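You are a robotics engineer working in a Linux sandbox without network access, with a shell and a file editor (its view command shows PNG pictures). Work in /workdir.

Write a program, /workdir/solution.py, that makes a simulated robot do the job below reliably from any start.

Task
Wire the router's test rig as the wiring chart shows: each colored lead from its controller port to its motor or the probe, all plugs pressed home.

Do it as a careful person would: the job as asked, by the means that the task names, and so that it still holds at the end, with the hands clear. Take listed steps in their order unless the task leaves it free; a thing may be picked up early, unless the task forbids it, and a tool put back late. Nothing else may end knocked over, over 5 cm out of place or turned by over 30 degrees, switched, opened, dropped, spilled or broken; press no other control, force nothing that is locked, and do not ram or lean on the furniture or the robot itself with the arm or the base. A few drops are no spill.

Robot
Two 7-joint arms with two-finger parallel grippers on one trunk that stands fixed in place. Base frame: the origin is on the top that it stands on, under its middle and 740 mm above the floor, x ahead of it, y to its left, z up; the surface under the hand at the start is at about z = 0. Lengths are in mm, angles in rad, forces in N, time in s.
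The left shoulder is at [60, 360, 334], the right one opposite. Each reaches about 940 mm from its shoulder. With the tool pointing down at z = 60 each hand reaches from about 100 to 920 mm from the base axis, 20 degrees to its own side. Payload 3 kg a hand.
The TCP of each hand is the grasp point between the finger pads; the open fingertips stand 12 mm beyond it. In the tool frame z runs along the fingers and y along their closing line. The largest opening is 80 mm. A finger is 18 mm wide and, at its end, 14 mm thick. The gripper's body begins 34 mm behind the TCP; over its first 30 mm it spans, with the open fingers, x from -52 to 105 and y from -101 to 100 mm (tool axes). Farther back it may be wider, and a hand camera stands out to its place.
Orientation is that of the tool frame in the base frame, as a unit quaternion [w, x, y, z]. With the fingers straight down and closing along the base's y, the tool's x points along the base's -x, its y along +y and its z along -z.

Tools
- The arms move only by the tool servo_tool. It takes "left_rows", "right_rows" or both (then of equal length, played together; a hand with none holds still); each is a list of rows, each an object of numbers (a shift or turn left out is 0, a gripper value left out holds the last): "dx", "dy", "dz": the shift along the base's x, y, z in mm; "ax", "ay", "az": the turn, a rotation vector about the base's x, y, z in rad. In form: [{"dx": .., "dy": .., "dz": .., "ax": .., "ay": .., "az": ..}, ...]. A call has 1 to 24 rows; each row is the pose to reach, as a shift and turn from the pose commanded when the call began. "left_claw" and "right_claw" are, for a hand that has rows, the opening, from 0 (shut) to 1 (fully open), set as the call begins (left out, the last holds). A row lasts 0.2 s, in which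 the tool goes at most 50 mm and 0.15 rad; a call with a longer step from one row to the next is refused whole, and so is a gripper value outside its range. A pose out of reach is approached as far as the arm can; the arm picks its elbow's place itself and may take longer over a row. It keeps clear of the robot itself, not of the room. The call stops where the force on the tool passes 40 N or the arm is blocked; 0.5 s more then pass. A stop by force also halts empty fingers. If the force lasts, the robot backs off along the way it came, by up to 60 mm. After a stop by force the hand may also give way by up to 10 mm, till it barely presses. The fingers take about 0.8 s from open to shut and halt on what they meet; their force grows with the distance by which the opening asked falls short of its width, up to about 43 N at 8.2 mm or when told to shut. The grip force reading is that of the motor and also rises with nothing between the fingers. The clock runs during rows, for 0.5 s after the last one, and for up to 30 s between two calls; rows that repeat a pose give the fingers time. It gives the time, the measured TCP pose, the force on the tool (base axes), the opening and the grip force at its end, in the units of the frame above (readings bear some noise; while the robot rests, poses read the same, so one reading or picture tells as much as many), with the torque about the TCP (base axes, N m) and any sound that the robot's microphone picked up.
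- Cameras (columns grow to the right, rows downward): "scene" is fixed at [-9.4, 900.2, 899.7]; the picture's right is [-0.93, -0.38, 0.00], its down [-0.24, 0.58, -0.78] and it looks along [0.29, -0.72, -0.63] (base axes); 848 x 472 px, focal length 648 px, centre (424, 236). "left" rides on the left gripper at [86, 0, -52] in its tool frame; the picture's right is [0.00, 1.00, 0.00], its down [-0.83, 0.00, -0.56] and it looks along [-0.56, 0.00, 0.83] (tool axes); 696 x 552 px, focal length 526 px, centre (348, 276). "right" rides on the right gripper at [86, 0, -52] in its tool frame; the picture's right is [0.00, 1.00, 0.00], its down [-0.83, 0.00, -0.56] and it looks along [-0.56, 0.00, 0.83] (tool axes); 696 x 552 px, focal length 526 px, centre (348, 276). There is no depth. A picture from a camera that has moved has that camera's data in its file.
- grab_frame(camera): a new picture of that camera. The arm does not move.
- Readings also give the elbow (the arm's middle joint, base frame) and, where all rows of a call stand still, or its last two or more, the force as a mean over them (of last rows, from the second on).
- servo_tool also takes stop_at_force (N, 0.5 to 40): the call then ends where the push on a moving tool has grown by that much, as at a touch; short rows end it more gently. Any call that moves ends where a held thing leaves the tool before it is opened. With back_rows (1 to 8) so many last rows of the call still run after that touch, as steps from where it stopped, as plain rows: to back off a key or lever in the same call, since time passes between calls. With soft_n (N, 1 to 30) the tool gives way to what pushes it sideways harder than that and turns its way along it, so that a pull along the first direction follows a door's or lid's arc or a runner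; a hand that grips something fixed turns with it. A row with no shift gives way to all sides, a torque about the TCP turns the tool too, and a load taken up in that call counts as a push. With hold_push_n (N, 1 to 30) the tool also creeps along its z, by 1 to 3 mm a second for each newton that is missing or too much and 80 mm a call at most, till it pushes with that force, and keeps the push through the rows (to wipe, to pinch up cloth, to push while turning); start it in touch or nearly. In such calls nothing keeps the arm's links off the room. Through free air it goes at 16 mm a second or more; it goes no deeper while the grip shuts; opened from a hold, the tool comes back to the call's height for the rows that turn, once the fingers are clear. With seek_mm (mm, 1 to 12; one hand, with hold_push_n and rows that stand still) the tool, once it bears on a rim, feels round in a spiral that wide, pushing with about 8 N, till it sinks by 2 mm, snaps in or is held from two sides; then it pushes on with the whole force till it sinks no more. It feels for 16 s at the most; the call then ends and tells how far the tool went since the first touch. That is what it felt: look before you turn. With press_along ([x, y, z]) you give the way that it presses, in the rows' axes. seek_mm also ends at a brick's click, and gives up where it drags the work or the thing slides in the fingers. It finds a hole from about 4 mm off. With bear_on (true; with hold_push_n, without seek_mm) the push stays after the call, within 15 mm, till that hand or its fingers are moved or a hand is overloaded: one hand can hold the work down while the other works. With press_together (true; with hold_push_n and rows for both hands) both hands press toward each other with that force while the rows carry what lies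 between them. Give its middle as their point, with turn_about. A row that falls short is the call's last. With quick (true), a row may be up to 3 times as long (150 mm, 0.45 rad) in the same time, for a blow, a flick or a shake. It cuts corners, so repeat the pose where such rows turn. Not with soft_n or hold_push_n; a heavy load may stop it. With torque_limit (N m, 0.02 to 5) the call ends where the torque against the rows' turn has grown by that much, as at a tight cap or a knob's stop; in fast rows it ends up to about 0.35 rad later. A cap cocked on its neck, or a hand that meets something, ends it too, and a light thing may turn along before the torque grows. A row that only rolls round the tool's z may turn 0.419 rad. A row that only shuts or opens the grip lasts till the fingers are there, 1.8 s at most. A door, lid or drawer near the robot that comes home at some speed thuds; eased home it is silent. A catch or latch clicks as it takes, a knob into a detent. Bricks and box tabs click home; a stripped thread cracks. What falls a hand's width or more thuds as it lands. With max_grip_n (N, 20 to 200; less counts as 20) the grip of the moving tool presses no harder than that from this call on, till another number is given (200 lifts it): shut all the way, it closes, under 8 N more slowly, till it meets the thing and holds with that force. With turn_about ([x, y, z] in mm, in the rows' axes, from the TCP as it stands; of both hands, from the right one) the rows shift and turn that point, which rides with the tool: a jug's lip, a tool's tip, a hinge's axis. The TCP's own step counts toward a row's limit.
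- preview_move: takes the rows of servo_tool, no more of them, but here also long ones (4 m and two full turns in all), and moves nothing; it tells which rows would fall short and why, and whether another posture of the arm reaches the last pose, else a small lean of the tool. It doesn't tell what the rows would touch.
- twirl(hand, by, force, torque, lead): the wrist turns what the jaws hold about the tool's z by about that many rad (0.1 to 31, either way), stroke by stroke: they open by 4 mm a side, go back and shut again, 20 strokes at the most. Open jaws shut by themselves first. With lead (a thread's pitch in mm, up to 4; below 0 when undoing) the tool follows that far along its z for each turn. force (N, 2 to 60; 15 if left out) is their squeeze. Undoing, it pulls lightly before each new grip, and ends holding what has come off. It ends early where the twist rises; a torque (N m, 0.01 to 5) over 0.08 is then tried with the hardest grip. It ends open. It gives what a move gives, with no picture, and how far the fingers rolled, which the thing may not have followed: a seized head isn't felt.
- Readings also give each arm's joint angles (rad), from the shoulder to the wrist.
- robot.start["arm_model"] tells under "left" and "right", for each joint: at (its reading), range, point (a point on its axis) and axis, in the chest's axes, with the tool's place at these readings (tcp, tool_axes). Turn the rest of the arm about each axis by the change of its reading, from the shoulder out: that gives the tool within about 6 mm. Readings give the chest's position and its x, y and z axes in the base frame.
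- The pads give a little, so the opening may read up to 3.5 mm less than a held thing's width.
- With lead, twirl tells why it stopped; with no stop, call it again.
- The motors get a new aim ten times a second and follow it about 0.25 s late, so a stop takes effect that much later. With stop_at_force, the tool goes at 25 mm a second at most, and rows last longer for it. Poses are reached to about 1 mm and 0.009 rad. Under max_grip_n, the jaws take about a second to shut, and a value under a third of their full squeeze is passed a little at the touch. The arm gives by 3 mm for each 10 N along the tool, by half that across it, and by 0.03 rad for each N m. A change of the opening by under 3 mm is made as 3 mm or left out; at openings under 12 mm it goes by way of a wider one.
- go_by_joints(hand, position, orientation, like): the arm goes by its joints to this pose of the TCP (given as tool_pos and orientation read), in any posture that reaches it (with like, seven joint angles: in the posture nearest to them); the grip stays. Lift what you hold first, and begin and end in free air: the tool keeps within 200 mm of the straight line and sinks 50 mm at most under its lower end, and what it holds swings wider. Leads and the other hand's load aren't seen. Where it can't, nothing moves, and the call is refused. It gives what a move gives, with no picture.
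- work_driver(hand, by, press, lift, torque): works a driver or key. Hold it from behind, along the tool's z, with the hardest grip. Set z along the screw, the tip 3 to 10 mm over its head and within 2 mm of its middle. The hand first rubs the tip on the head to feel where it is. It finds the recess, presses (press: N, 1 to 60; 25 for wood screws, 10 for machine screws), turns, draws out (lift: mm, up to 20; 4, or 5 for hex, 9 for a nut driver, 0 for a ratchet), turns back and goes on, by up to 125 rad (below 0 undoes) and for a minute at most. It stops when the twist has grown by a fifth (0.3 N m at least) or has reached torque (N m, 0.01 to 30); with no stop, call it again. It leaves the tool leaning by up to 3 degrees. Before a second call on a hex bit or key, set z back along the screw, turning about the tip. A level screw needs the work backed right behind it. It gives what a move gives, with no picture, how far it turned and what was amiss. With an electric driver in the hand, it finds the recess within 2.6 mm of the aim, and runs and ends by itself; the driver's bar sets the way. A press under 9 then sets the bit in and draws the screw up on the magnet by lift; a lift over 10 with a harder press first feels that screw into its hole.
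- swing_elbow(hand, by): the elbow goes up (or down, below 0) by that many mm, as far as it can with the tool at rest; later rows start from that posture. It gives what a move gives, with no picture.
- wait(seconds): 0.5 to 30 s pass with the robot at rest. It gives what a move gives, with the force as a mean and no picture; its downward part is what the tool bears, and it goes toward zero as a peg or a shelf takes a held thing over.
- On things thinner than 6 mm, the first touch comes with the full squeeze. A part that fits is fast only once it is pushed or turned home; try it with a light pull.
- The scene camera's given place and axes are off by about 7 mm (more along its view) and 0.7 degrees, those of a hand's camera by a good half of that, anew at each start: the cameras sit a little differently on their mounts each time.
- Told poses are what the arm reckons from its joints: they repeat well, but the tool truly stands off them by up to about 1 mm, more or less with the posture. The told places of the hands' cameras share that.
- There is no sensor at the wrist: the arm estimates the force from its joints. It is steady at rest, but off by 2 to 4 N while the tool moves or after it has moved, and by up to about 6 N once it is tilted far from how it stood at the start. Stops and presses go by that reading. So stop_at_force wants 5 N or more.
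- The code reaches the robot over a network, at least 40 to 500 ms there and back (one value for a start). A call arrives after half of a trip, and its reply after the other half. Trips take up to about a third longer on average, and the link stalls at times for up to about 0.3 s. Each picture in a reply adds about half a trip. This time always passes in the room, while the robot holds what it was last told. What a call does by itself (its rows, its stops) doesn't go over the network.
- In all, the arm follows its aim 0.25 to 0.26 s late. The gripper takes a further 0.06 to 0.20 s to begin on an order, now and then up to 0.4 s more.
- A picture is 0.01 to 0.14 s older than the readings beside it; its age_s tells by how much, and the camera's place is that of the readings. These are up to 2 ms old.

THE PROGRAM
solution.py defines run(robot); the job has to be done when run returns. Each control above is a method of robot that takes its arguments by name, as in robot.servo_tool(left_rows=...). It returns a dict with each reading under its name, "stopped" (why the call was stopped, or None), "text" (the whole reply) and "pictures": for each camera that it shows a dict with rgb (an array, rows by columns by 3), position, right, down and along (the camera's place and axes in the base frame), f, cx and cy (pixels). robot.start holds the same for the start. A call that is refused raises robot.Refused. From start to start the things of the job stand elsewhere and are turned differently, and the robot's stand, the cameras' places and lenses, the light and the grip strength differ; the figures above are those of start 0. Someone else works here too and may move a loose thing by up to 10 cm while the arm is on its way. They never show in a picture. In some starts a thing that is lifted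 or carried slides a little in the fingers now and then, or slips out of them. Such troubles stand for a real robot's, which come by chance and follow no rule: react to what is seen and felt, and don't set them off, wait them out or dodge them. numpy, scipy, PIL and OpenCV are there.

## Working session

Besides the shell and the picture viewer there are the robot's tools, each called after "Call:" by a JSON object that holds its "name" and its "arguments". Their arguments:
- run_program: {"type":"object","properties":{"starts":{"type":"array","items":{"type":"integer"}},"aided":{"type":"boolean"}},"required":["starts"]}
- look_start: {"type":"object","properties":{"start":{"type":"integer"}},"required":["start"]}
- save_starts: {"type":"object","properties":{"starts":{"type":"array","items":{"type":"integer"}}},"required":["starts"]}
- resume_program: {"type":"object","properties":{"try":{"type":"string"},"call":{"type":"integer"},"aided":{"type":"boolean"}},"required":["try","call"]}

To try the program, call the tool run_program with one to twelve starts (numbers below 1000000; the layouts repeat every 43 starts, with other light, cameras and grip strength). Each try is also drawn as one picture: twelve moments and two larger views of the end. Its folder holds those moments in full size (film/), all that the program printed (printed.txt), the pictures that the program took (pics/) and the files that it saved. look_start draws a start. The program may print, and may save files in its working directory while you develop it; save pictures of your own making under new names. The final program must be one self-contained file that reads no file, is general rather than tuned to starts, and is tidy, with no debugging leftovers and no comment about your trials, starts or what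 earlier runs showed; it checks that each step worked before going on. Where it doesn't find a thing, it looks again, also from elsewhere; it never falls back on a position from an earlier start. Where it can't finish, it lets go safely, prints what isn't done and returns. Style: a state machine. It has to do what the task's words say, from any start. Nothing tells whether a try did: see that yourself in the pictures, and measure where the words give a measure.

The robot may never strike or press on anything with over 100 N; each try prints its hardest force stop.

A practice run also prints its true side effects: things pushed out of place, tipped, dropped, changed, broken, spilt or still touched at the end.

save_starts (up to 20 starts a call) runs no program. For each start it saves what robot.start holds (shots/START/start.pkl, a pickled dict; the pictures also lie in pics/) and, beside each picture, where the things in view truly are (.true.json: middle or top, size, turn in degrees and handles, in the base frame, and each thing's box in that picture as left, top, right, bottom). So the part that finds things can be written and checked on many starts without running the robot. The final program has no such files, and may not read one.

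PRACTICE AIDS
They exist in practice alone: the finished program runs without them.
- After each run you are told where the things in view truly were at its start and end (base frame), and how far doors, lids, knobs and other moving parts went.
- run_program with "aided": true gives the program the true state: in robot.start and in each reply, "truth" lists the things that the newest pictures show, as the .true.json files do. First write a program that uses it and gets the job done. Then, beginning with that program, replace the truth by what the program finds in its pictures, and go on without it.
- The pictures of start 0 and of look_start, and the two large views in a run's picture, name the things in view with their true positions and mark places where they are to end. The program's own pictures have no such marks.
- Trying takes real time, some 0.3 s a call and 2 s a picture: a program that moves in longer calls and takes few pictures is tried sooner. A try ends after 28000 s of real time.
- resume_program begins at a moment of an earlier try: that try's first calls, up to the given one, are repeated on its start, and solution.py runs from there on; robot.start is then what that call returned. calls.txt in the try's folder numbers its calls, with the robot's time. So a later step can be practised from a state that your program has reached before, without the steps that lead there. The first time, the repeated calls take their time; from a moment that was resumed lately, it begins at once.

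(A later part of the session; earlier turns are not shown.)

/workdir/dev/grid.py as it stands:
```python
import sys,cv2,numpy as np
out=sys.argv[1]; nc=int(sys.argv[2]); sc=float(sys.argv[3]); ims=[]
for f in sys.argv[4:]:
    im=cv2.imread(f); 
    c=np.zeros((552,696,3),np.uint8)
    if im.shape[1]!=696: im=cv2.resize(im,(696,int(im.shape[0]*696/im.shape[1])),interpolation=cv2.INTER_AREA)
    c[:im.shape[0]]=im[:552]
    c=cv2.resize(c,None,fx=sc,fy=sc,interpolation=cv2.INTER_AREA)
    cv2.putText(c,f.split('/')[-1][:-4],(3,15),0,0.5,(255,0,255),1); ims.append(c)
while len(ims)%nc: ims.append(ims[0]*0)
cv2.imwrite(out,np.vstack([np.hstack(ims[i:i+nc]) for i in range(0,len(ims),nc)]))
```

View /workdir/dev/g.png

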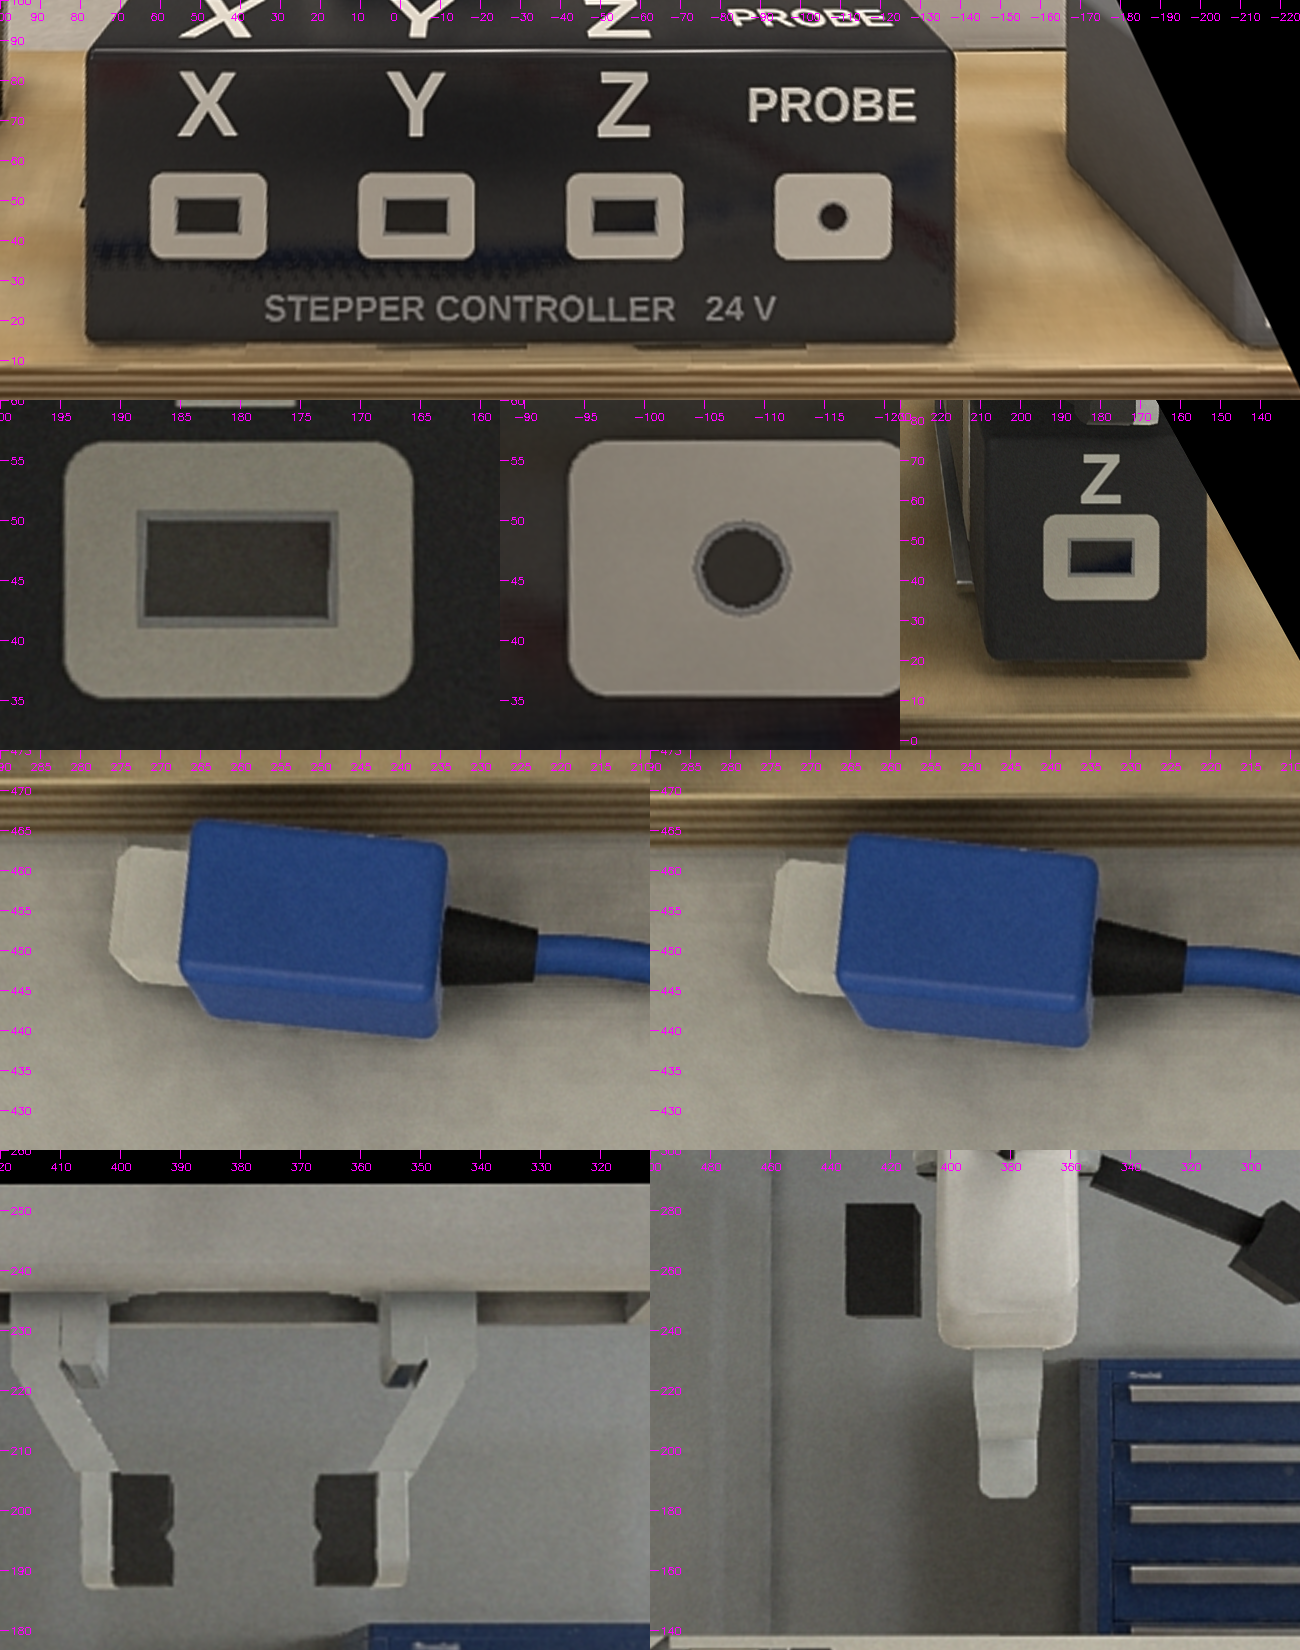

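```bash
cd /workdir && cat > dev/base0.py <<'E'
import numpy as np, pickle, time, math
from scipy.spatial.transform import Rotation as Rot
np.set_printoptions(precision=2,suppress=True,linewidth=160)
def q2R(q): return Rot.from_quat([q[1],q[2],q[3],q[0]]).as_matrix()
def R2q(R):
    q=Rot.from_matrix(R).as_quat(); return [float(q[3]),float(q[0]),float(q[1]),float(q[2])]
DOWN=np.diag([-1.,1.,-1.])
PI=np.pi
def ori(yaw=0.,pitch=0.):
    return Rot.from_euler('z',yaw).as_matrix()@Rot.from_euler('y',-pitch).as_matrix()@DOWN
def ahead(heading,th): return ori(heading-PI,-th)
STD=('t','chest position','chest axes','pictures','text','stopped','truth')
class Rb:
    def __init__(s,robot):
        s.r=robot; s.last=robot.start; s.log=[]
        s.cmd={h:s.pose(h) for h in ('left','right')}
    def pose(s,h): return np.array(s.last[h+'_tool_pos']),q2R(s.last[h+'_orientation'])
    def rows(s,h,p,R,n=None,step=45,rstep=0.14):
        p0,R0=s.cmd[h]; d=np.array(p)-p0; rv=Rot.from_matrix(R@R0.T).as_rotvec()
        if n is None: n=max(1,int(np.ceil(max(np.linalg.norm(d)/step,np.linalg.norm(rv)/rstep))))
        return [dict(zip(['dx','dy','dz','ax','ay','az'],map(float,np.r_[d,rv]*(i+1)/n))) for i in range(n)]
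    def go(s,h,p=None,R=None,n=None,tag='',**kw):
        if p is None: p=s.cmd[h][0]
        if R is None: R=s.cmd[h][1]
        if 'claw' in kw: kw[h+'_claw']=kw.pop('claw')
        s.last=r=s.r.servo_tool(**{h+'_rows':s.rows(h,p,R,n)},**kw)
        extra={k:v for k,v in r.items() if k not in STD and not k.startswith(('left_','right_','left joints','right joints'))}
        s.cmd[h]=(np.array(p,float),R)
        pm,Rm=s.pose(h)
        print(tag,h[0],r['t'],pm,'e',pm-p,'r',Rot.from_matrix(Rm@R.T).as_rotvec()*1000//1,'F',r[h+'_contact_force'],'w',r[h+'_grip_width'],r[h+'_grip_force'],r['stopped'] or '',extra or '')
        if r['stopped'] or 'hold_push_n' in kw or 'soft_n' in kw or any('reach' in k for k in extra): s.cmd[h]=s.pose(h)
        return r
    def rel(s,h,d,**kw): return s.go(h,s.cmd[h][0]+d,**kw)
    def pic(s,c):
        r=s.r.grab_frame(camera=c)
        s.log.append(r)
        return r
    def plugs(s,c):
        r=s.pic(c)
        print([(t['name'],t['centre'],t['yaw'],t['tilt']) for t in r.get('truth',[]) if 'plug' in t['name']])
        return r
E
cat dev/base0.py - > solution.py <<'E'
def run(robot):
    b=Rb(robot); h='left'
    hd=np.radians(87); u=np.array([np.cos(hd),np.sin(hd),0]); th=0.3
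    b.go('right',[400,-400,330],ori(0,0))
    b.go(h,[400,220,330],ori(0,0))
    c=np.array([332,123,0.])-3*u
    b.go(h,c+[0,0,120],ahead(hd,th),claw=0.5)
    b.plugs(h)
    b.go(h,c+[0,0,30])
    b.go(h,c+[0,0,15.5],n=2)
    b.pic(h)
    b.go(h,claw=0)
    b.pic(h)
    b.go(h,c+[0,0,90])
    b.plugs(h)
    b.go(h,[410,48,70],ahead(0,th))
    b.plugs(h)
    b.go(h,[435,48,54])
    b.plugs(h); print(b.last['left_joint angles'])
    b.go('right',[400,-170,110],ori(PI/2-0.3,0.3))
    b.plugs('right')
    for i in range(13):
        b.rel(h,[2,0,0])
        if abs(b.last['left_contact_force'][0])>30: break
    b.plugs('right'); b.pic(h)
    print(b.last['text'])
E
```

```text
(no output)
```

Call:
{"name": "run_program", "arguments": {"starts": [0], "aided": true}}

```text
start 0: the program ran to its end; ended at 37 s after 32 calls; force stops 0; side effects: rig red lead a is still touched; picture: runs/008_start0/film.png
truly, at the start (base frame, mm): green lead middle [246.0, -100.0, 3.0]; green plug middle [225.0, 205.0, 8.0], turned 5.0 degrees; yellow lead middle [260.0, -52.0, 4.0]; yellow plug middle [249.0, 248.0, 7.0], turned 14.0 degrees; red lead middle [407.0, -161.0, 4.0]; red plug middle [332.0, 123.0, 8.0], turned -3.0 degrees; red plug middle [441.0, -448.0, 8.0], turned 163.0 degrees; blue lead middle [415.0, -55.0, 3.0]; blue plug middle [454.0, 250.0, 8.0], turned -6.0 degrees; blue plug middle [387.0, -359.0, 8.0], turned -176.0 degrees; wiring chart middle [718.0, -137.0, 133.0], turned -88.0 degrees; calculator middle [680.0, 530.0, 10.0], turned -102.0 degrees
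truly, at the end (base frame, mm): green lead middle [246.0, -100.0, 3.0]; green plug middle [225.0, 205.0, 8.0], turned 5.0 degrees; yellow lead middle [260.0, -52.0, 4.0]; yellow plug middle [249.0, 248.0, 7.0], turned 14.0 degrees; red lead middle [408.0, -161.0, 11.0]; red plug middle [458.0, 48.0, 46.0], turned -90.0 degrees; blue lead middle [415.0, -55.0, 3.0]; blue plug middle [454.0, 250.0, 8.0], turned -6.0 degrees; wiring chart middle [718.0, -137.0, 133.0], turned -88.0 degrees
ed plug', [442.0, -448.0, 8.0], 164.0, 90), ('blue plug', [454.0, 250.0, 8.0], -6.0, 90), ('blue plug', [387.0, -359.0, 8.0], -176.0, 90)]
 l 24.2 [437.   47.9  53.8] e [ 0.  -0.1 -0.2] r [-2. -2. -1.] F [-1.0, 1.2, 0.8] w 19.2 42.9  
 l 25.1 [439.1  47.7  53.8] e [ 0.1 -0.3 -0.2] r [-2. -2. -1.] F [-1.1, 0.5, 0.6] w 19.2 42.9  
 l 26.1 [441.1  48.4  53.8] e [ 0.1  0.4 -0.2] r [-2. -2. -1.] F [-0.9, 1.1, 0.9] w 19.2 42.6  
 l 27.1 [442.7  48.7  54.2] e [-0.3  0.7  0.2] r [-2. -2. -1.] F [-1.5, 1.1, 0.5] w 19.2 42.9  
 l 28.1 [444.7  48.2  54. ] e [-0.3  0.2  0. ] r [-2. -2. -1.] F [-1.0, 1.7, -1.5] w 19.2 43.2  
 l 29.0 [446.   47.8  53.9] e [-1.  -0.2 -0.1] r [-2. -2. -3.] F [-2.5, 0.5, -2.1] w 19.2 43.3  
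 l 30.0 [447.   47.6  53.7] e [-2.  -0.4 -0.3] r [-2. -2. -3.] F [-4.4, 0.1, -1.6] w 19.2 43.1  
 l 30.9 [448.7  47.6  53.9] e [-2.3 -0.4 -0.1] r [-2. -2. -5.] F [-5.6, 0.2, -1.3] w 19.2 43.0  
 l 31.9 [449.2  47.6  53.5] e [-3.8 -0.4 -0.5] r [ 0.  0. -4.] F [-8.7, 1.2, -0.8] w 19.2 43.2  
 l 32.9 [449.9  47.6  53.8] e [-5.1 -0.4 -0.2] r [-2.  0. -5.] F [-11.8, 1.5, 0.7] w 19.2 42.7  
 l 33.9 [450.6  47.5  53.9] e [-6.4 -0.5 -0.1] r [ 0.  2. -4.] F [-15.7, 3.6, 1.9] w 19.2 42.9  
 l 34.9 [454.4  47.6  53.8] e [-4.6 -0.4 -0.2] r [ 0.  0. -4.] F [-12.9, 2.6, 0.4] w 19.2 43.2  {'heard': 'snap'}
 l 35.8 [454.4  47.6  53.8] e [-6.6 -0.4 -0.2] r [ 0.  2. -6.] F [-17.3, 3.0, 1.3] w 19.2 42.7  
[('green plug', [225.0, 205.0, 8.0], 5.0, 90), ('yellow plug', [249.0, 248.0, 7.0], 14.0, 90), ('red plug', [458.0, 48.0, 46.0], -90.0, 90), ('red plug', [442.0, -448.0, 8.0], 164.0, 90), ('blue plug', [454.0, 250.0, 8.0], -6.0, 90), ('blue plug', [387.0, -359.0, 8.0], -176.0, 90)]
t: 35.8
left_tool_pos: [454.4, 47.6, 53.8]
left_orientation: [0.0, 0.989, -0.003, 0.148]
left_contact_force: [-17.3, 3.0, 1.3]
left_wrist_torque: [0.25, -0.09, -0.02]
left_grip_width: 19.2
left_grip_force: 42.7
left_joint angles: [0.356, 0.433, 0.222, 2.368, -1.225, 0.26, -1.419]
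left_elbow: [246.0, 271.0, 586.9]
right_tool_pos: [400.4, -170.7, 110.5]
right_orientation: [0.118, -0.586, 0.797, 0.088]
right_contact_force: [0.5, 0.0, 0.4]
right_wrist_torque: [-0.04, 0.26, 0.13]
right_grip_width: 80.1
right_grip_force: 0.1
right_joint angles: [1.042, 0.031, -0.433, 2.775, 1.094, 0.218, -1.719]
right_elbow: [132.9, -304.1, 646.9]
left joints allow a turn about the tool's z of: [2.269, -5.411]
chest position: [-0.1, -0.0, 333.9]
chest axes: [[1.0, 0.0, 0.0001], [0.0, 1.0, 0.0], [-0.0001, 0.0, 1.0]]
```

```bash
cd /workdir; D=$(ls -d runs/* | tail -1); cat $D/printed.txt | cut -c1-400 | head -32;  python3 dev/grid.py dev/g.png 3 0.7 $(ls $D/pics/*.png | grep -v 000_ | head -9)
```

```text
 r 2.9 [ 399.7 -399.7  329.9] e [-0.3  0.3 -0.1] r [0. 0. 0.] F [0.1, 1.1, 0.1] w 80.1 0.0  
 l 4.7 [399.5 220.1 330.1] e [-0.5  0.1  0.1] r [ 0. -6.  0.] F [-0.4, -1.1, 0.6] w 80.1 0.2  
 l 7.9 [331.2 120.  120. ] e [-0.64 -0.    0.  ] r [ 1.  2. -2.] F [1.3, 0.8, -0.5] w 40.0 0.1  
[('green plug', [225.0, 205.0, 8.0], 5.0, 90), ('yellow plug', [249.0, 248.0, 7.0], 14.0, 90), ('red plug', [332.0, 123.0, 8.0], -3.0, 90), ('red plug', [441.0, -448.0, 8.0], 163.0, 90), ('blue plug', [454.0, 250.0, 8.0], -6.0, 90), ('blue plug', [387.0, -359.0, 8.0], -176.0, 90)]
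 l 9.4 [331.4 119.7  30.1] e [-0.44 -0.3   0.1 ] r [1. 1. 1.] F [-0.5, -0.6, 1.1] w 40.0 0.1  
 l 10.6 [331.9 119.9  15.4] e [ 0.06 -0.1  -0.1 ] r [ 1.  2. -2.] F [0.8, -0.7, 1.2] w 40.0 0.2  
 l 12.4 [331.8 120.   15.5] e [-0.04 -0.    0.  ] r [ 1.  2. -2.] F [0.9, -0.5, 1.4] w 19.2 42.8  
 l 14.1 [331.  120.2  89.3] e [-0.84  0.2  -0.7 ] r [ 1.  2. -2.] F [-0.1, -0.7, 0.0] w 19.2 43.2  
[('green plug', [225.0, 205.0, 8.0], 5.0, 90), ('yellow plug', [249.0, 248.0, 7.0], 14.0, 90), ('red plug', [331.0, 123.0, 82.0], -3.0, 90), ('red plug', [441.0, -448.0, 8.0], 164.0, 90), ('blue plug', [454.0, 250.0, 8.0], -6.0, 90), ('blue plug', [387.0, -359.0, 8.0], -176.0, 90)]
 l 17.5 [409.9  47.7  70.6] e [-0.1 -0.3  0.6] r [ 0. -2. -2.] F [-1.0, 0.6, -0.2] w 19.2 42.6  
[('green plug', [225.0, 205.0, 8.0], 5.0, 90), ('yellow plug', [249.0, 248.0, 7.0], 14.0, 90), ('red plug', [413.0, 48.0, 63.0], -89.0, 90), ('red plug', [442.0, -448.0, 8.0], 164.0, 90), ('blue plug', [454.0, 250.0, 8.0], -6.0, 90), ('blue plug', [387.0, -359.0, 8.0], -176.0, 90)]
 l 18.9 [434.7  48.   54.5] e [-0.3  0.   0.5] r [-2. -2. -1.] F [-1.0, 0.4, 0.4] w 19.2 42.5  
[('green plug', [225.0, 205.0, 8.0], 5.0, 90), ('yellow plug', [249.0, 248.0, 7.0], 14.0, 90), ('red plug', [438.0, 48.0, 46.0], -89.0, 90), ('red plug', [442.0, -448.0, 8.0], 164.0, 90), ('blue plug', [454.0, 250.0, 8.0], -6.0, 90), ('blue plug', [387.0, -359.0, 8.0], -176.0, 90)]
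[0.387, 0.405, 0.211, 2.41, -1.279, 0.253, -1.333]
 r 22.8 [ 400.3 -170.9  110.4] e [ 0.3 -0.9  0.4] r [-4.  3. -3.] F [0.4, 0.0, 0.5] w 80.1 0.1  
[('green plug', [225.0, 205.0, 8.0], 5.0, 90), ('yellow plug', [249.0, 248.0, 7.0], 14.0, 90), ('red plug', [438.0, 48.0, 46.0], -89.0, 90), ('red plug', [442.0, -448.0, 8.0], 164.0, 90), ('blue plug', [454.0, 250.0, 8.0], -6.0, 90), ('blue plug', [387.0, -359.0, 8.0], -176.0, 90)]
 l 24.2 [437.   47.9  53.8] e [ 0.  -0.1 -0.2] r [-2. -2. -1.] F [-1.0, 1.2, 0.8] w 19.2 42.9  
 l 25.1 [439.1  47.7  53.8] e [ 0.1 -0.3 -0.2] r [-2. -2. -1.] F [-1.1, 0.5, 0.6] w 19.2 42.9  
 l 26.1 [441.1  48.4  53.8] e [ 0.1  0.4 -0.2] r [-2. -2. -1.] F [-0.9, 1.1, 0.9] w 19.2 42.6  
 l 27.1 [442.7  48.7  54.2] e [-0.3  0.7  0.2] r [-2. -2. -1.] F [-1.5, 1.1, 0.5] w 19.2 42.9  
 l 28.1 [444.7  48.2  54. ] e [-0.3  0.2  0. ] r [-2. -2. -1.] F [-1.0, 1.7, -1.5] w 19.2 43.2  
 l 29.0 [446.   47.8  53.9] e [-1.  -0.2 -0.1] r [-2. -2. -3.] F [-2.5, 0.5, -2.1] w 19.2 43.3  
 l 30.0 [447.   47.6  53.7] e [-2.  -0.4 -0.3] r [-2. -2. -3.] F [-4.4, 0.1, -1.6] w 19.2 43.1  
 l 30.9 [448.7  47.6  53.9] e [-2.3 -0.4 -0.1] r [-2. -2. -5.] F [-5.6, 0.2, -1.3] w 19.2 43.0  
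 l 31.9 [449.2  47.6  53.5] e [-3.8 -0.4 -0.5] r [ 0.  0. -4.] F [-8.7, 1.2, -0.8] w 19.2 43.2  
 l 32.9 [449.9  47.6  53.8] e [-5.1 -0.4 -0.2] r [-2.  0. -5.] F [-11.8, 1.5, 0.7] w 19.2 42.7  
 l 33.9 [450.6  47.5  53.9] e [-6.4 -0.5 -0.1] r [ 0.  2. -4.] F [-15.7, 3.6, 1.9] w 19.2 42.9  
 l 34.9 [454.4  47.6  53.8] e [-4.6 -0.4 -0.2] r [ 0.  0. -4.] F [-12.9, 2.6, 0.4] w 19.2 43.2  {'heard': 'snap'}
 l 35.8 [454.4  47.6  53.8] e [-6.6 -0.4 -0.2] r [ 0.  2. -6.] F [-17.3, 3.0, 1.3] w 19.2 42.7  
[('green plug', [225.0, 205.0, 8.0], 5.0, 90), ('yellow plug', [249.0, 248.0, 7.0], 14.0, 90), ('red plug', [458.0, 48.0, 46.0], -90.0, 90), ('red plug', [442.0, -448.0, 8.0], 164.0, 90), ('blue plug', [454.0, 250.0, 8.0], -6.0, 90), ('blue plug', [387.0, -359.0, 8.0], -176.0, 90)]
t: 35.8
left_tool_pos: [454.4, 47.6, 53.8]
```

View /workdir/dev/g.png

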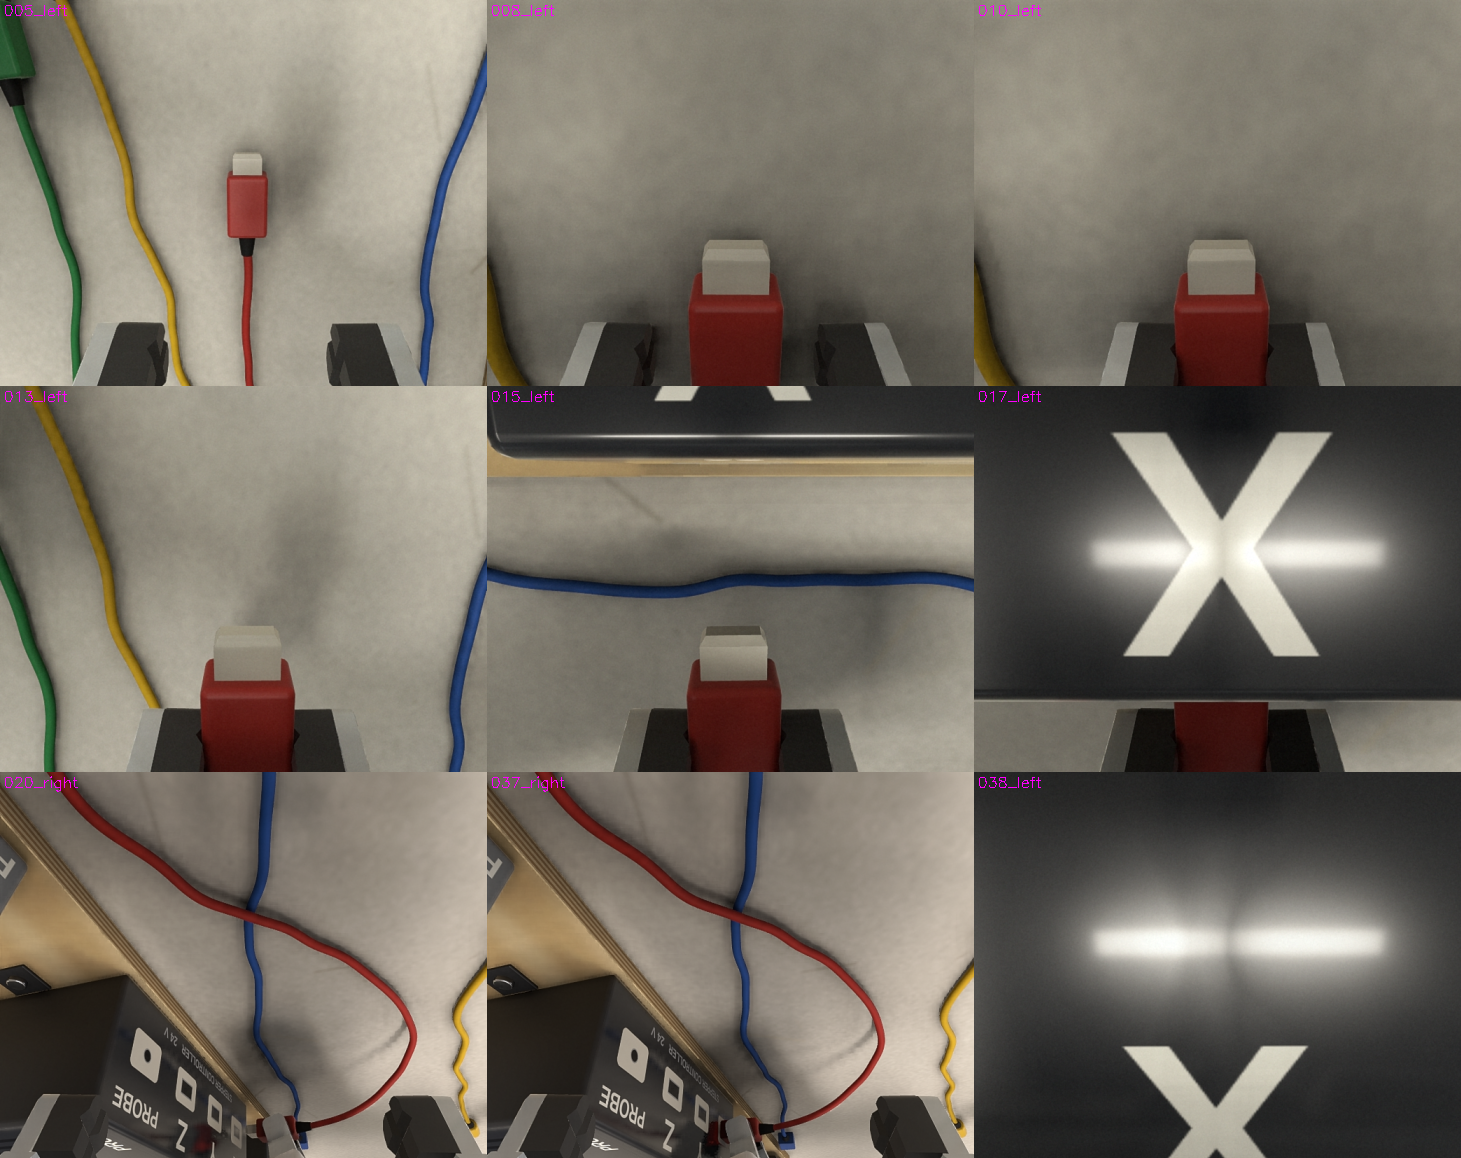

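```bash
cd /workdir && sed -n 13,17p runs/008_start0/calls.txt; cat dev/base0.py - > solution.py <<'E'
def run(robot):
    b=Rb(robot); h='left'; th=0.3
    R=ahead(0,th)
    for dy,dz in [(1,0),(2,0),(3,0),(-1,0),(-2,0),(0,1),(0,2),(0,3),(0,-1),(0,-2),(0,-3)]:
        b.last=robot.servo_tool(left_rows=b.rows(h,[437,b.cmd[h][0][1],b.cmd[h][0][2]],R)); b.cmd[h]=(np.array([437,b.cmd[h][0][1],b.cmd[h][0][2]]),R)
        b.last=robot.servo_tool(left_rows=b.rows(h,[437,48+dy,54+dz],R)); b.cmd[h]=(np.array([437,48+dy,54+dz]),R)
        b.go(h,[451,48+dy,54+dz],n=5,tag=str((dy,dz)))
    b.go(h,[437,48,51]); b.plugs(h)
    b.go(h,[440,48+2.5,54+2.5])
    r=b.go(h,hold_push_n=22,seek_mm=5,press_along=[1,0,0],n=2)
    print(r['text'][-600:])
    b.plugs('right')
    b.rel(h,[-4,0,0])
    b.rel(h,[4,0,0])
    b.go(h,claw=0.42)
    b.rel(h,[-15,0,40])
    b.rel(h,[-40,0,40])
    b.plugs(h)
E
```

```text
13 17.8 s grab_frame
14 18.9 s servo_tool
15 19.1 s grab_frame
16 22.8 s servo_tool
17 23.1 s grab_frame
```

Call:
{"name": "resume_program", "arguments": {"try": "008_start0", "call": 16, "aided": true}}

```text
start 0: the program ran to its end; ended at 77 s after 44 calls; force stops 0; side effects: none; picture: runs/009_start0/film.png
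truly, at the start (base frame, mm): green lead middle [246.0, -100.0, 3.0]; green plug middle [225.0, 205.0, 8.0], turned 5.0 degrees; yellow lead middle [260.0, -52.0, 4.0]; yellow plug middle [249.0, 248.0, 7.0], turned 14.0 degrees; red lead middle [407.0, -161.0, 4.0]; red plug middle [332.0, 123.0, 8.0], turned -3.0 degrees; red plug middle [441.0, -448.0, 8.0], turned 163.0 degrees; blue lead middle [415.0, -55.0, 3.0]; blue plug middle [454.0, 250.0, 8.0], turned -6.0 degrees; blue plug middle [387.0, -359.0, 8.0], turned -176.0 degrees; wiring chart middle [718.0, -137.0, 133.0], turned -88.0 degrees; calculator middle [680.0, 530.0, 10.0], turned -102.0 degrees
truly, at the end (base frame, mm): green lead middle [246.0, -100.0, 3.0]; green plug middle [225.0, 205.0, 8.0], turned 5.0 degrees; yellow lead middle [260.0, -52.0, 4.0]; yellow plug middle [249.0, 248.0, 7.0], turned 14.0 degrees; red lead middle [408.0, -161.0, 12.0]; red plug middle [458.0, 48.0, 47.0], turned -90.0 degrees; blue lead middle [415.0, -55.0, 3.0]; blue plug middle [454.0, 250.0, 8.0], turned -6.0 degrees; wiring chart middle [718.0, -137.0, 133.0], turned -88.0 degrees
1.2] e [ 0.2 -0.2  0.2] r [3. 0. 0.] F [1.6, 1.5, -0.2] w 19.2 43.1  
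[('green plug', [225.0, 205.0, 8.0], 5.0, 90), ('yellow plug', [249.0, 248.0, 7.0], 14.0, 90), ('red plug', [441.0, 48.0, 43.0], -90.0, 89), ('red plug', [442.0, -448.0, 8.0], 164.0, 90), ('blue plug', [454.0, 250.0, 8.0], -6.0, 90), ('blue plug', [387.0, -359.0, 8.0], -176.0, 90)]
 l 66.0 [440.6  50.6  57.1] e [0.6 0.1 0.6] r [3. 0. 0.] F [1.6, 0.0, -1.4] w 19.2 43.2  
 l 71.0 [454.7  47.8  55. ] e [14.7 -2.7 -1.5] r [ 4. 25. -6.] F [-1.8, 0.5, -0.7] w 19.2 43.0 stopped in row 2 (left hand): it sank and bears again, or is held from two sides; the commanded pose is now the measured one {'the left tool went since the first touch': [10.0, -2.2, -1.7], 'heard': 'snap', 'stopped in row 2 (left hand)': 'it sank and bears again, or is held from two sides; the commanded pose is now the measured one'}
1, 0.4]
right_mean force: [0.35, -0.13, 0.46]
right_wrist_torque: [-0.02, 0.24, 0.13]
right_grip_width: 80.1
right_grip_force: 0.1
right_joint angles: [1.042, 0.031, -0.433, 2.775, 1.093, 0.218, -1.719]
right_elbow: [133.1, -303.9, 647.1]
left joints allow a turn about the tool's z of: [2.269, -5.236]
the left tool went since the first touch: [10.0, -2.2, -1.7]
chest position: [-0.1, -0.0, 333.9]
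chest axes: [[1.0, 0.0, 0.0], [0.0, 1.0, 0.0], [0.0, 0.0, 1.0]]
heard: snap
stopped in row 2 (left hand): it sank and bears again, or is held from two sides; the commanded pose is now the measured one
[('green plug', [225.0, 205.0, 8.0], 5.0, 90), ('yellow plug', [249.0, 248.0, 7.0], 14.0, 90), ('red plug', [458.0, 48.0, 47.0], -90.0, 88), ('red plug', [442.0, -448.0, 8.0], 164.0, 90), ('blue plug', [454.0, 250.0, 8.0], -6.0, 90), ('blue plug', [387.0, -359.0, 8.0], -176.0, 90)]
 l 72.3 [454.6  47.8  55. ] e [3.9 0.  0. ] r [-1. -1.  1.] F [7.2, -1.2, -2.1] w 19.2 42.9  
 l 73.3 [454.7  47.8  55.1] e [0.  0.  0.1] r [0. 0. 0.] F [-0.2, 0.2, -0.2] w 19.2 42.8  
 l 74.5 [454.7  47.8  55. ] e [0. 0. 0.] r [0. 0. 0.] F [-0.2, 0.0, -0.1] w 33.3 0.1  
 l 75.4 [439.7  48.5  94.6] e [ 0.   0.7 -0.4] r [0. 0. 0.] F [-1.4, -0.3, -1.6] w 33.3 0.1  
 l 76.6 [399.6  48.4 134.3] e [-0.1  0.6 -0.7] r [0. 0. 0.] F [1.1, 0.2, -0.8] w 33.3 0.0  
[('green plug', [225.0, 205.0, 8.0], 5.0, 90), ('yellow plug', [249.0, 248.0, 7.0], 14.0, 90), ('red plug', [458.0, 48.0, 47.0], -90.0, 88), ('red plug', [442.0, -448.0, 8.0], 164.0, 90), ('blue plug', [454.0, 250.0, 8.0], -6.0, 90), ('blue plug', [387.0, -359.0, 8.0], -176.0, 90)]
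```

```bash
cd /workdir; D=$(ls -d runs/* | tail -1); cat $D/printed.txt | cut -c1-300 | head -12
```

```text
(1, 0) l 26.5 [448.2  48.1  54. ] e [-2.8 -0.9  0. ] r [-2.  2. -7.] F [-6.5, -0.7, -2.3] w 19.2 42.7  
(2, 0) l 30.2 [444.7  49.9  54.1] e [-6.3 -0.1  0.1] r [5. 6. 0.] F [-18.0, 2.1, 1.4] w 19.2 43.7  
(3, 0) l 33.9 [444.8  50.8  53.9] e [-6.2 -0.2 -0.1] r [5. 8. 0.] F [-18.4, 1.6, 0.5] w 19.2 42.7  
(-1, 0) l 37.6 [448.5  47.6  54. ] e [-2.5  0.6  0. ] r [5. 6. 0.] F [-9.7, 2.0, -0.4] w 19.2 42.6  
(-2, 0) l 41.3 [446.9  47.1  53.9] e [-4.1  1.1 -0.1] r [7. 4. 3.] F [-12.3, 5.7, 2.6] w 19.2 43.0  
(0, 1) l 45.0 [448.4  47.6  54.3] e [-2.6 -0.4 -0.7] r [ 6.  6. -2.] F [-4.4, 2.8, -3.1] w 19.2 42.6  
(0, 2) l 48.7 [448.7  47.5  54.5] e [-2.3 -0.5 -1.5] r [ 6.  8. -4.] F [-7.5, -0.9, -4.0] w 19.2 43.0  
(0, 3) l 52.5 [444.7  47.3  57. ] e [-6.3 -0.7  0. ] r [ 6.  6. -6.] F [-19.2, 3.3, 4.0] w 19.2 43.1  
(0, -1) l 56.2 [448.9  47.6  54.3] e [-2.1 -0.4  1.3] r [ 6.  0. -2.] F [-9.4, 1.8, 3.6] w 19.2 42.9  
(0, -2) l 59.9 [444.8  47.9  52.1] e [-6.2 -0.1  0.1] r [ 8. 11. -3.] F [-18.1, 3.9, 1.0] w 19.2 43.2  
(0, -3) l 63.6 [444.6  47.7  51.2] e [-6.4 -0.3  0.2] r [ 6. 11. -4.] F [-16.1, 2.4, 1.7] w 19.2 42.9  
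 l 64.6 [437.2  47.8  51.2] e [ 0.2 -0.2  0.2] r [3. 0. 0.] F [1.6, 1.5, -0.2] w 19.2 43.1  
```

```bash
cd /workdir && cat >> dev/base0.py <<'E'
_f=open('log.txt','w')
def print(*a):
    _f.write(' '.join(map(str,a))+'\n'); _f.flush()
def near(r,name,p):
    c=[t for t in r['truth'] if t['name']==name+' plug']
    return min(c,key=lambda t:np.linalg.norm(np.array(t['centre'][:2])-p[:2]))
E
cat dev/base0.py - > solution.py <<'E'
def run(robot):
    b=Rb(robot); h='left'; th=0.28
    name,c=('blue',[454,250,0]) if robot.start['left_tool_pos'][0]<620 else ('yellow',[462,274,0])
    c=np.array(c,float)
    b.go('right',[400,-400,330],ori(0,0))
    b.go(h,[400,220,330],ori(0,0))
    b.go(h,[400,220,250],ori(-1.6,0))
    b.go(h,c+[-60,0,130],ahead(0,th),claw=0.5)
    t=near(b.plugs(h),name,c); c[:2]=t['centre'][:2]
    hd=np.radians(t['yaw']); u=np.array([np.cos(hd),np.sin(hd),0])
    b.go(h,c-8*u+[0,0,45],ahead(hd,th),claw=0.48)
    b.go(h,c-8*u+[0,0,18],n=10,stop_at_force=6)
    b.go('right',[400,60,130],ori(PI/2-0.2,0.3))
    b.plugs('right')
    b.go(h,claw=0)
    b.plugs('right')
    b.rel(h,[-5,0,20]); b.plugs('right')
    b.rel(h,[-100,0,20]); b.plugs(h)
    b.go(h,R=ahead(-1.0,th)); b.plugs(h)
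    b.go(h,R=ahead(0,th)); b.rel(h,[0,0,-39]);b.go(h,claw=0.5); b.rel(h,[0,0,80]); b.plugs(h)
E
cat > dev/last.sh <<'E'
#!/bin/bash
ls -d /workdir/runs/* | tail -${1:-1}
E
chmod +x dev/last.sh
```

```text
(no output)
```

Call:
{"name": "run_program", "arguments": {"starts": [0,10], "aided": true}}

```text
start 0: the program ran to its end; ended at 33 s after 22 calls; force stops 0; side effects: none; picture: runs/010_start0/film.png
truly, at the start (base frame, mm): green lead middle [246.0, -100.0, 3.0]; green plug middle [225.0, 205.0, 8.0], turned 5.0 degrees; yellow lead middle [260.0, -52.0, 4.0]; yellow plug middle [249.0, 248.0, 7.0], turned 14.0 degrees; red lead middle [407.0, -161.0, 4.0]; red plug middle [332.0, 123.0, 8.0], turned -3.0 degrees; red plug middle [441.0, -448.0, 8.0], turned 163.0 degrees; blue lead middle [415.0, -55.0, 3.0]; blue plug middle [454.0, 250.0, 8.0], turned -6.0 degrees; blue plug middle [387.0, -359.0, 8.0], turned -176.0 degrees; wiring chart middle [718.0, -137.0, 133.0], turned -88.0 degrees; calculator middle [680.0, 530.0, 10.0], turned -102.0 degrees
truly, at the end (base frame, mm): green lead middle [246.0, -100.0, 3.0]; green plug middle [225.0, 205.0, 8.0], turned 5.0 degrees; green plug middle [282.0, -405.0, 8.0], turned -174.0 degrees; yellow lead middle [260.0, -52.0, 4.0]; yellow plug middle [249.0, 248.0, 7.0], turned 14.0 degrees; red lead middle [405.0, -157.0, 4.0]; red plug middle [327.0, 132.0, 8.0], turned 2.0 degrees; blue lead middle [348.0, -33.0, 4.0]; blue plug middle [347.0, 255.0, 8.0], turned -25.0 degrees; wiring chart middle [718.0, -137.0, 133.0], turned -88.0 degrees

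start 10: the program ran to its end; ended at 29 s after 22 calls; force stops 0; side effects: none; picture: runs/010_start10/film.png
truly, at the start (base frame, mm): green lead middle [204.0, -76.0, 3.0]; green plug middle [203.0, 231.0, 8.0], turned 0.0 degrees; green plug middle [205.0, -385.0, 8.0], turned -180.0 degrees; yellow lead middle [429.0, -32.0, 4.0]; yellow plug middle [462.0, 274.0, 7.0], turned 1.0 degrees; yellow plug middle [397.0, -338.0, 7.0], turned 173.0 degrees; red lead middle [447.0, 74.0, 3.0]; red plug middle [427.0, 380.0, 8.0], turned 1.0 degrees; red plug middle [456.0, -232.0, 8.0], turned -177.0 degrees; blue lead middle [372.0, -100.0, 3.0]; blue plug middle [436.0, 201.0, 12.0], turned -14.0 degrees; blue plug middle [312.0, -403.0, 8.0], turned 168.0 degrees; wiring chart middle [716.0, 84.0, 133.0], turned -91.0 degrees; calculator middle [680.0, 530.0, 10.0], turned -102.0 degrees
truly, at the end (base frame, mm): green lead middle [204.0, -76.0, 3.0]; green plug middle [203.0, 231.0, 8.0], turned 0.0 degrees; green plug middle [205.0, -385.0, 8.0], turned -180.0 degrees; yellow lead middle [347.0, -20.0, 4.0]; yellow plug middle [358.0, 276.0, 7.0], turned -15.0 degrees; red lead middle [447.0, 74.0, 3.0]; red plug middle [427.0, 380.0, 8.0], turned 1.0 degrees; blue lead middle [372.0, -100.0, 3.0]; blue plug middle [433.0, 201.0, 12.0], turned -12.0 degrees; wiring chart middle [716.0, 84.0, 133.0], turned -91.0 degrees; calculator middle [680.0, 530.0, 10.0], turned -102.0 degrees
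```

```bash
cd /workdir; for D in $(dev/last.sh 2); do cat $D/log.txt | sed -e "s/('green[^)]*), //g" -e "s/('red[^)]*), //g" | cut -c1-260 | tail -n +5; done;  python3 dev/grid.py dev/g.png 4 0.6 $(for D in $(dev/last.sh 2); do ls $D/pics/*.png | grep -v 000_ | head -6; done)
```

```text
[('yellow plug', [249.0, 248.0, 7.0], 14.0, 90), ('blue plug', [454.0, 250.0, 8.0], -6.0, 90), ('blue plug', [387.0, -359.0, 8.0], -176.0, 90)]
 l 12.8 [446.1 251.   44.8] e [ 0.06  0.16 -0.2 ] r [-5. -5.  5.] F [-1.2, -0.9, 0.2] w 40.0 0.0  
 l 15.5 [445.5 251.2  23.4] e [-0.54  0.36  5.4 ] r [-3. -6.  5.] F [-2.4, 1.1, 0.6] w 40.0 0.3 stopped in row 10 (left hand): the force on the tool changed by as much as was asked; the commanded pose now lies on the row's line, as far along as the tool got {'
 r 18.7 [400.5  60.  130.3] e [0.5 0.  0.3] r [-4. -1. -1.] F [-0.4, 0.9, 0.4] w 80.1 0.0  
[('yellow plug', [249.0, 248.0, 7.0], 14.0, 90), ('blue plug', [454.0, 250.0, 7.0], -6.0, 90), ('blue plug', [387.0, -359.0, 8.0], -176.0, 90)]
 l 20.3 [445.8 250.8  23.6] e [ 0.3 -0.4  0.2] r [  1.  -1. -10.] F [-1.6, 1.0, 0.5] w 30.7 42.8  
[('yellow plug', [249.0, 248.0, 7.0], 14.0, 90), ('blue plug', [454.0, 249.0, 8.0], -6.0, 90), ('blue plug', [387.0, -359.0, 8.0], -176.0, 90)]
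 l 21.7 [441.  250.9  43.6] e [ 0.5 -0.3  0.2] r [  1.  -1. -10.] F [-0.8, 0.6, -1.1] w 30.7 43.0  
[('yellow plug', [249.0, 248.0, 7.0], 14.0, 90), ('blue plug', [450.0, 249.0, 28.0], -6.0, 90), ('blue plug', [387.0, -359.0, 8.0], -176.0, 90)]
 l 23.5 [340.8 250.7  63.1] e [ 0.3 -0.5 -0.3] r [ 3.  7. -6.] F [1.5, -2.0, -1.3] w 30.7 42.7  
[('yellow plug', [249.0, 248.0, 7.0], 14.0, 90), ('blue plug', [349.0, 249.0, 47.0], -6.0, 90), ('blue plug', [387.0, -358.0, 8.0], 177.0, 90)]
 l 26.2 [341.1 250.5  63.3] e [ 0.6 -0.7 -0.1] r [ 9.  0. -5.] F [0.2, 0.3, 0.2] w 30.7 42.7  
[('yellow plug', [249.0, 248.0, 7.0], 14.0, 90), ('blue plug', [345.0, 243.0, 48.0], -57.0, 90), ('blue plug', [393.0, -329.0, 8.0], 179.0, 90)]
 l 29.0 [340.7 250.9  63.2] e [ 0.2 -0.3 -0.2] r [  1.   4. -10.] F [1.6, -1.2, -3.5] w 30.7 43.0  
 l 30.0 [341.1 250.9  24.7] e [ 0.6 -0.3  0.3] r [ 2.  2. -4.] F [-1.6, 0.2, -0.6] w 30.7 43.3  
 l 31.1 [340.9 251.2  24.3] e [ 0.4  0.  -0.1] r [ 2.  5. -4.] F [-2.0, 0.7, -1.1] w 39.8 0.0  
 l 32.5 [340.7 251.  103.6] e [ 0.2 -0.2 -0.8] r [ 0.  5. -4.] F [0.0, 0.1, -2.0] w 39.8 0.1  
[('yellow plug', [249.0, 248.0, 7.0], 14.0, 90), ('blue plug', [347.0, 255.0, 8.0], -25.0, 90), ('blue plug', [393.0, -333.0, 8.0], 179.0, 90)]
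[('yellow plug', [462.0, 274.0, 7.0], 1.0, 90), ('yellow plug', [397.0, -338.0, 7.0], 173.0, 90), ('blue plug', [436.0, 201.0, 12.0], -14.0, 93), ('blue plug', [312.0, -403.0, 8.0], 168.0, 90)]
 l 11.5 [452.9 274.1  45.3] e [-1.1   0.24  0.3 ] r [ 1. -3.  2.] F [0.7, -1.3, -1.4] w 40.0 0.0  
 l 14.3 [453.4 273.9  22. ] e [-0.6   0.04  4.  ] r [-1. -3.  2.] F [-1.2, 0.7, 2.2] w 40.0 0.2 stopped in row 10 (left hand): the force on the tool changed by as much as was asked; the commanded pose now lies on the row's line, as far along as the tool got {'
 r 17.3 [399.2  60.9 130. ] e [-0.8  0.9  0. ] r [-3. -3. -1.] F [1.5, -1.3, 0.5] w 79.9 0.0  
[('yellow plug', [462.0, 274.0, 7.0], 0.0, 90), ('yellow plug', [396.0, -338.0, 8.0], 173.0, 90), ('blue plug', [436.0, 201.0, 12.0], -14.0, 93), ('blue plug', [312.0, -403.0, 8.0], 168.0, 90)]
 l 19.2 [453.7 274.2  22.2] e [0.3 0.3 0.2] r [0. 0. 0.] F [-2.5, -0.2, 3.4] w 30.6 45.6  
[('yellow plug', [463.0, 273.0, 7.0], 2.0, 90), ('yellow plug', [396.0, -339.0, 8.0], 174.0, 90), ('blue plug', [436.0, 201.0, 12.0], -14.0, 93), ('blue plug', [312.0, -403.0, 8.0], 168.0, 90)]
 l 20.1 [449.2 274.1  40.9] e [ 0.8  0.2 -1.1] r [ 0.  0. -2.] F [-0.6, -0.7, -1.7] w 30.6 44.9  
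[('yellow plug', [459.0, 273.0, 26.0], 2.0, 90), ('yellow plug', [396.0, -339.0, 8.0], 174.0, 90), ('blue plug', [436.0, 201.0, 12.0], -14.0, 93), ('blue plug', [312.0, -403.0, 8.0], 168.0, 90)]
 l 21.5 [348.5 274.2  60.7] e [ 0.1  0.3 -1.3] r [ 1. -2.  2.] F [1.5, -1.5, 0.2] w 30.6 45.4  
[('yellow plug', [358.0, 273.0, 46.0], 2.0, 90), ('yellow plug', [397.0, -334.0, 8.0], 173.0, 90), ('blue plug', [433.0, 201.0, 12.0], -12.0, 94), ('blue plug', [312.0, -403.0, 8.0], 168.0, 90)]
 l 23.9 [349.5 273.7  60.9] e [ 1.1 -0.2 -1.1] r [1. 7. 1.] F [-0.7, -0.1, 0.1] w 30.6 44.9  
[('yellow plug', [354.0, 266.0, 46.0], -57.0, 90), ('yellow plug', [401.0, -301.0, 8.0], -174.0, 90), ('blue plug', [433.0, 201.0, 12.0], -12.0, 94), ('blue plug', [312.0, -403.0, 8.0], 168.0, 90)]
 l 26.2 [349.5 273.7  61.1] e [ 1.1 -0.2 -0.9] r [ 2.  2. -6.] F [-2.2, 0.0, 1.2] w 30.6 45.0  
 l 27.0 [349.1 273.6  22.2] e [ 0.7 -0.3 -0.8] r [ 0.  2. -6.] F [-0.6, 2.1, 8.4] w 30.6 44.6  
 l 28.0 [349.1 273.6  22.4] e [ 0.7 -0.3 -0.6] r [1. 2. 2.] F [0.0, -0.1, 1.7] w 40.7 0.2  
 l 29.3 [349.1 273.8 102.1] e [ 0.7 -0.1 -0.9] r [1. 2. 2.] F [0.4, 0.6, 0.6] w 40.7 0.1  
[('yellow plug', [358.0, 276.0, 7.0], -15.0, 90), ('yellow plug', [408.0, -318.0, 8.0], -171.0, 90), ('blue plug', [433.0, 201.0, 12.0], -12.0, 94), ('blue plug', [312.0, -403.0, 8.0], 168.0, 90)]
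```

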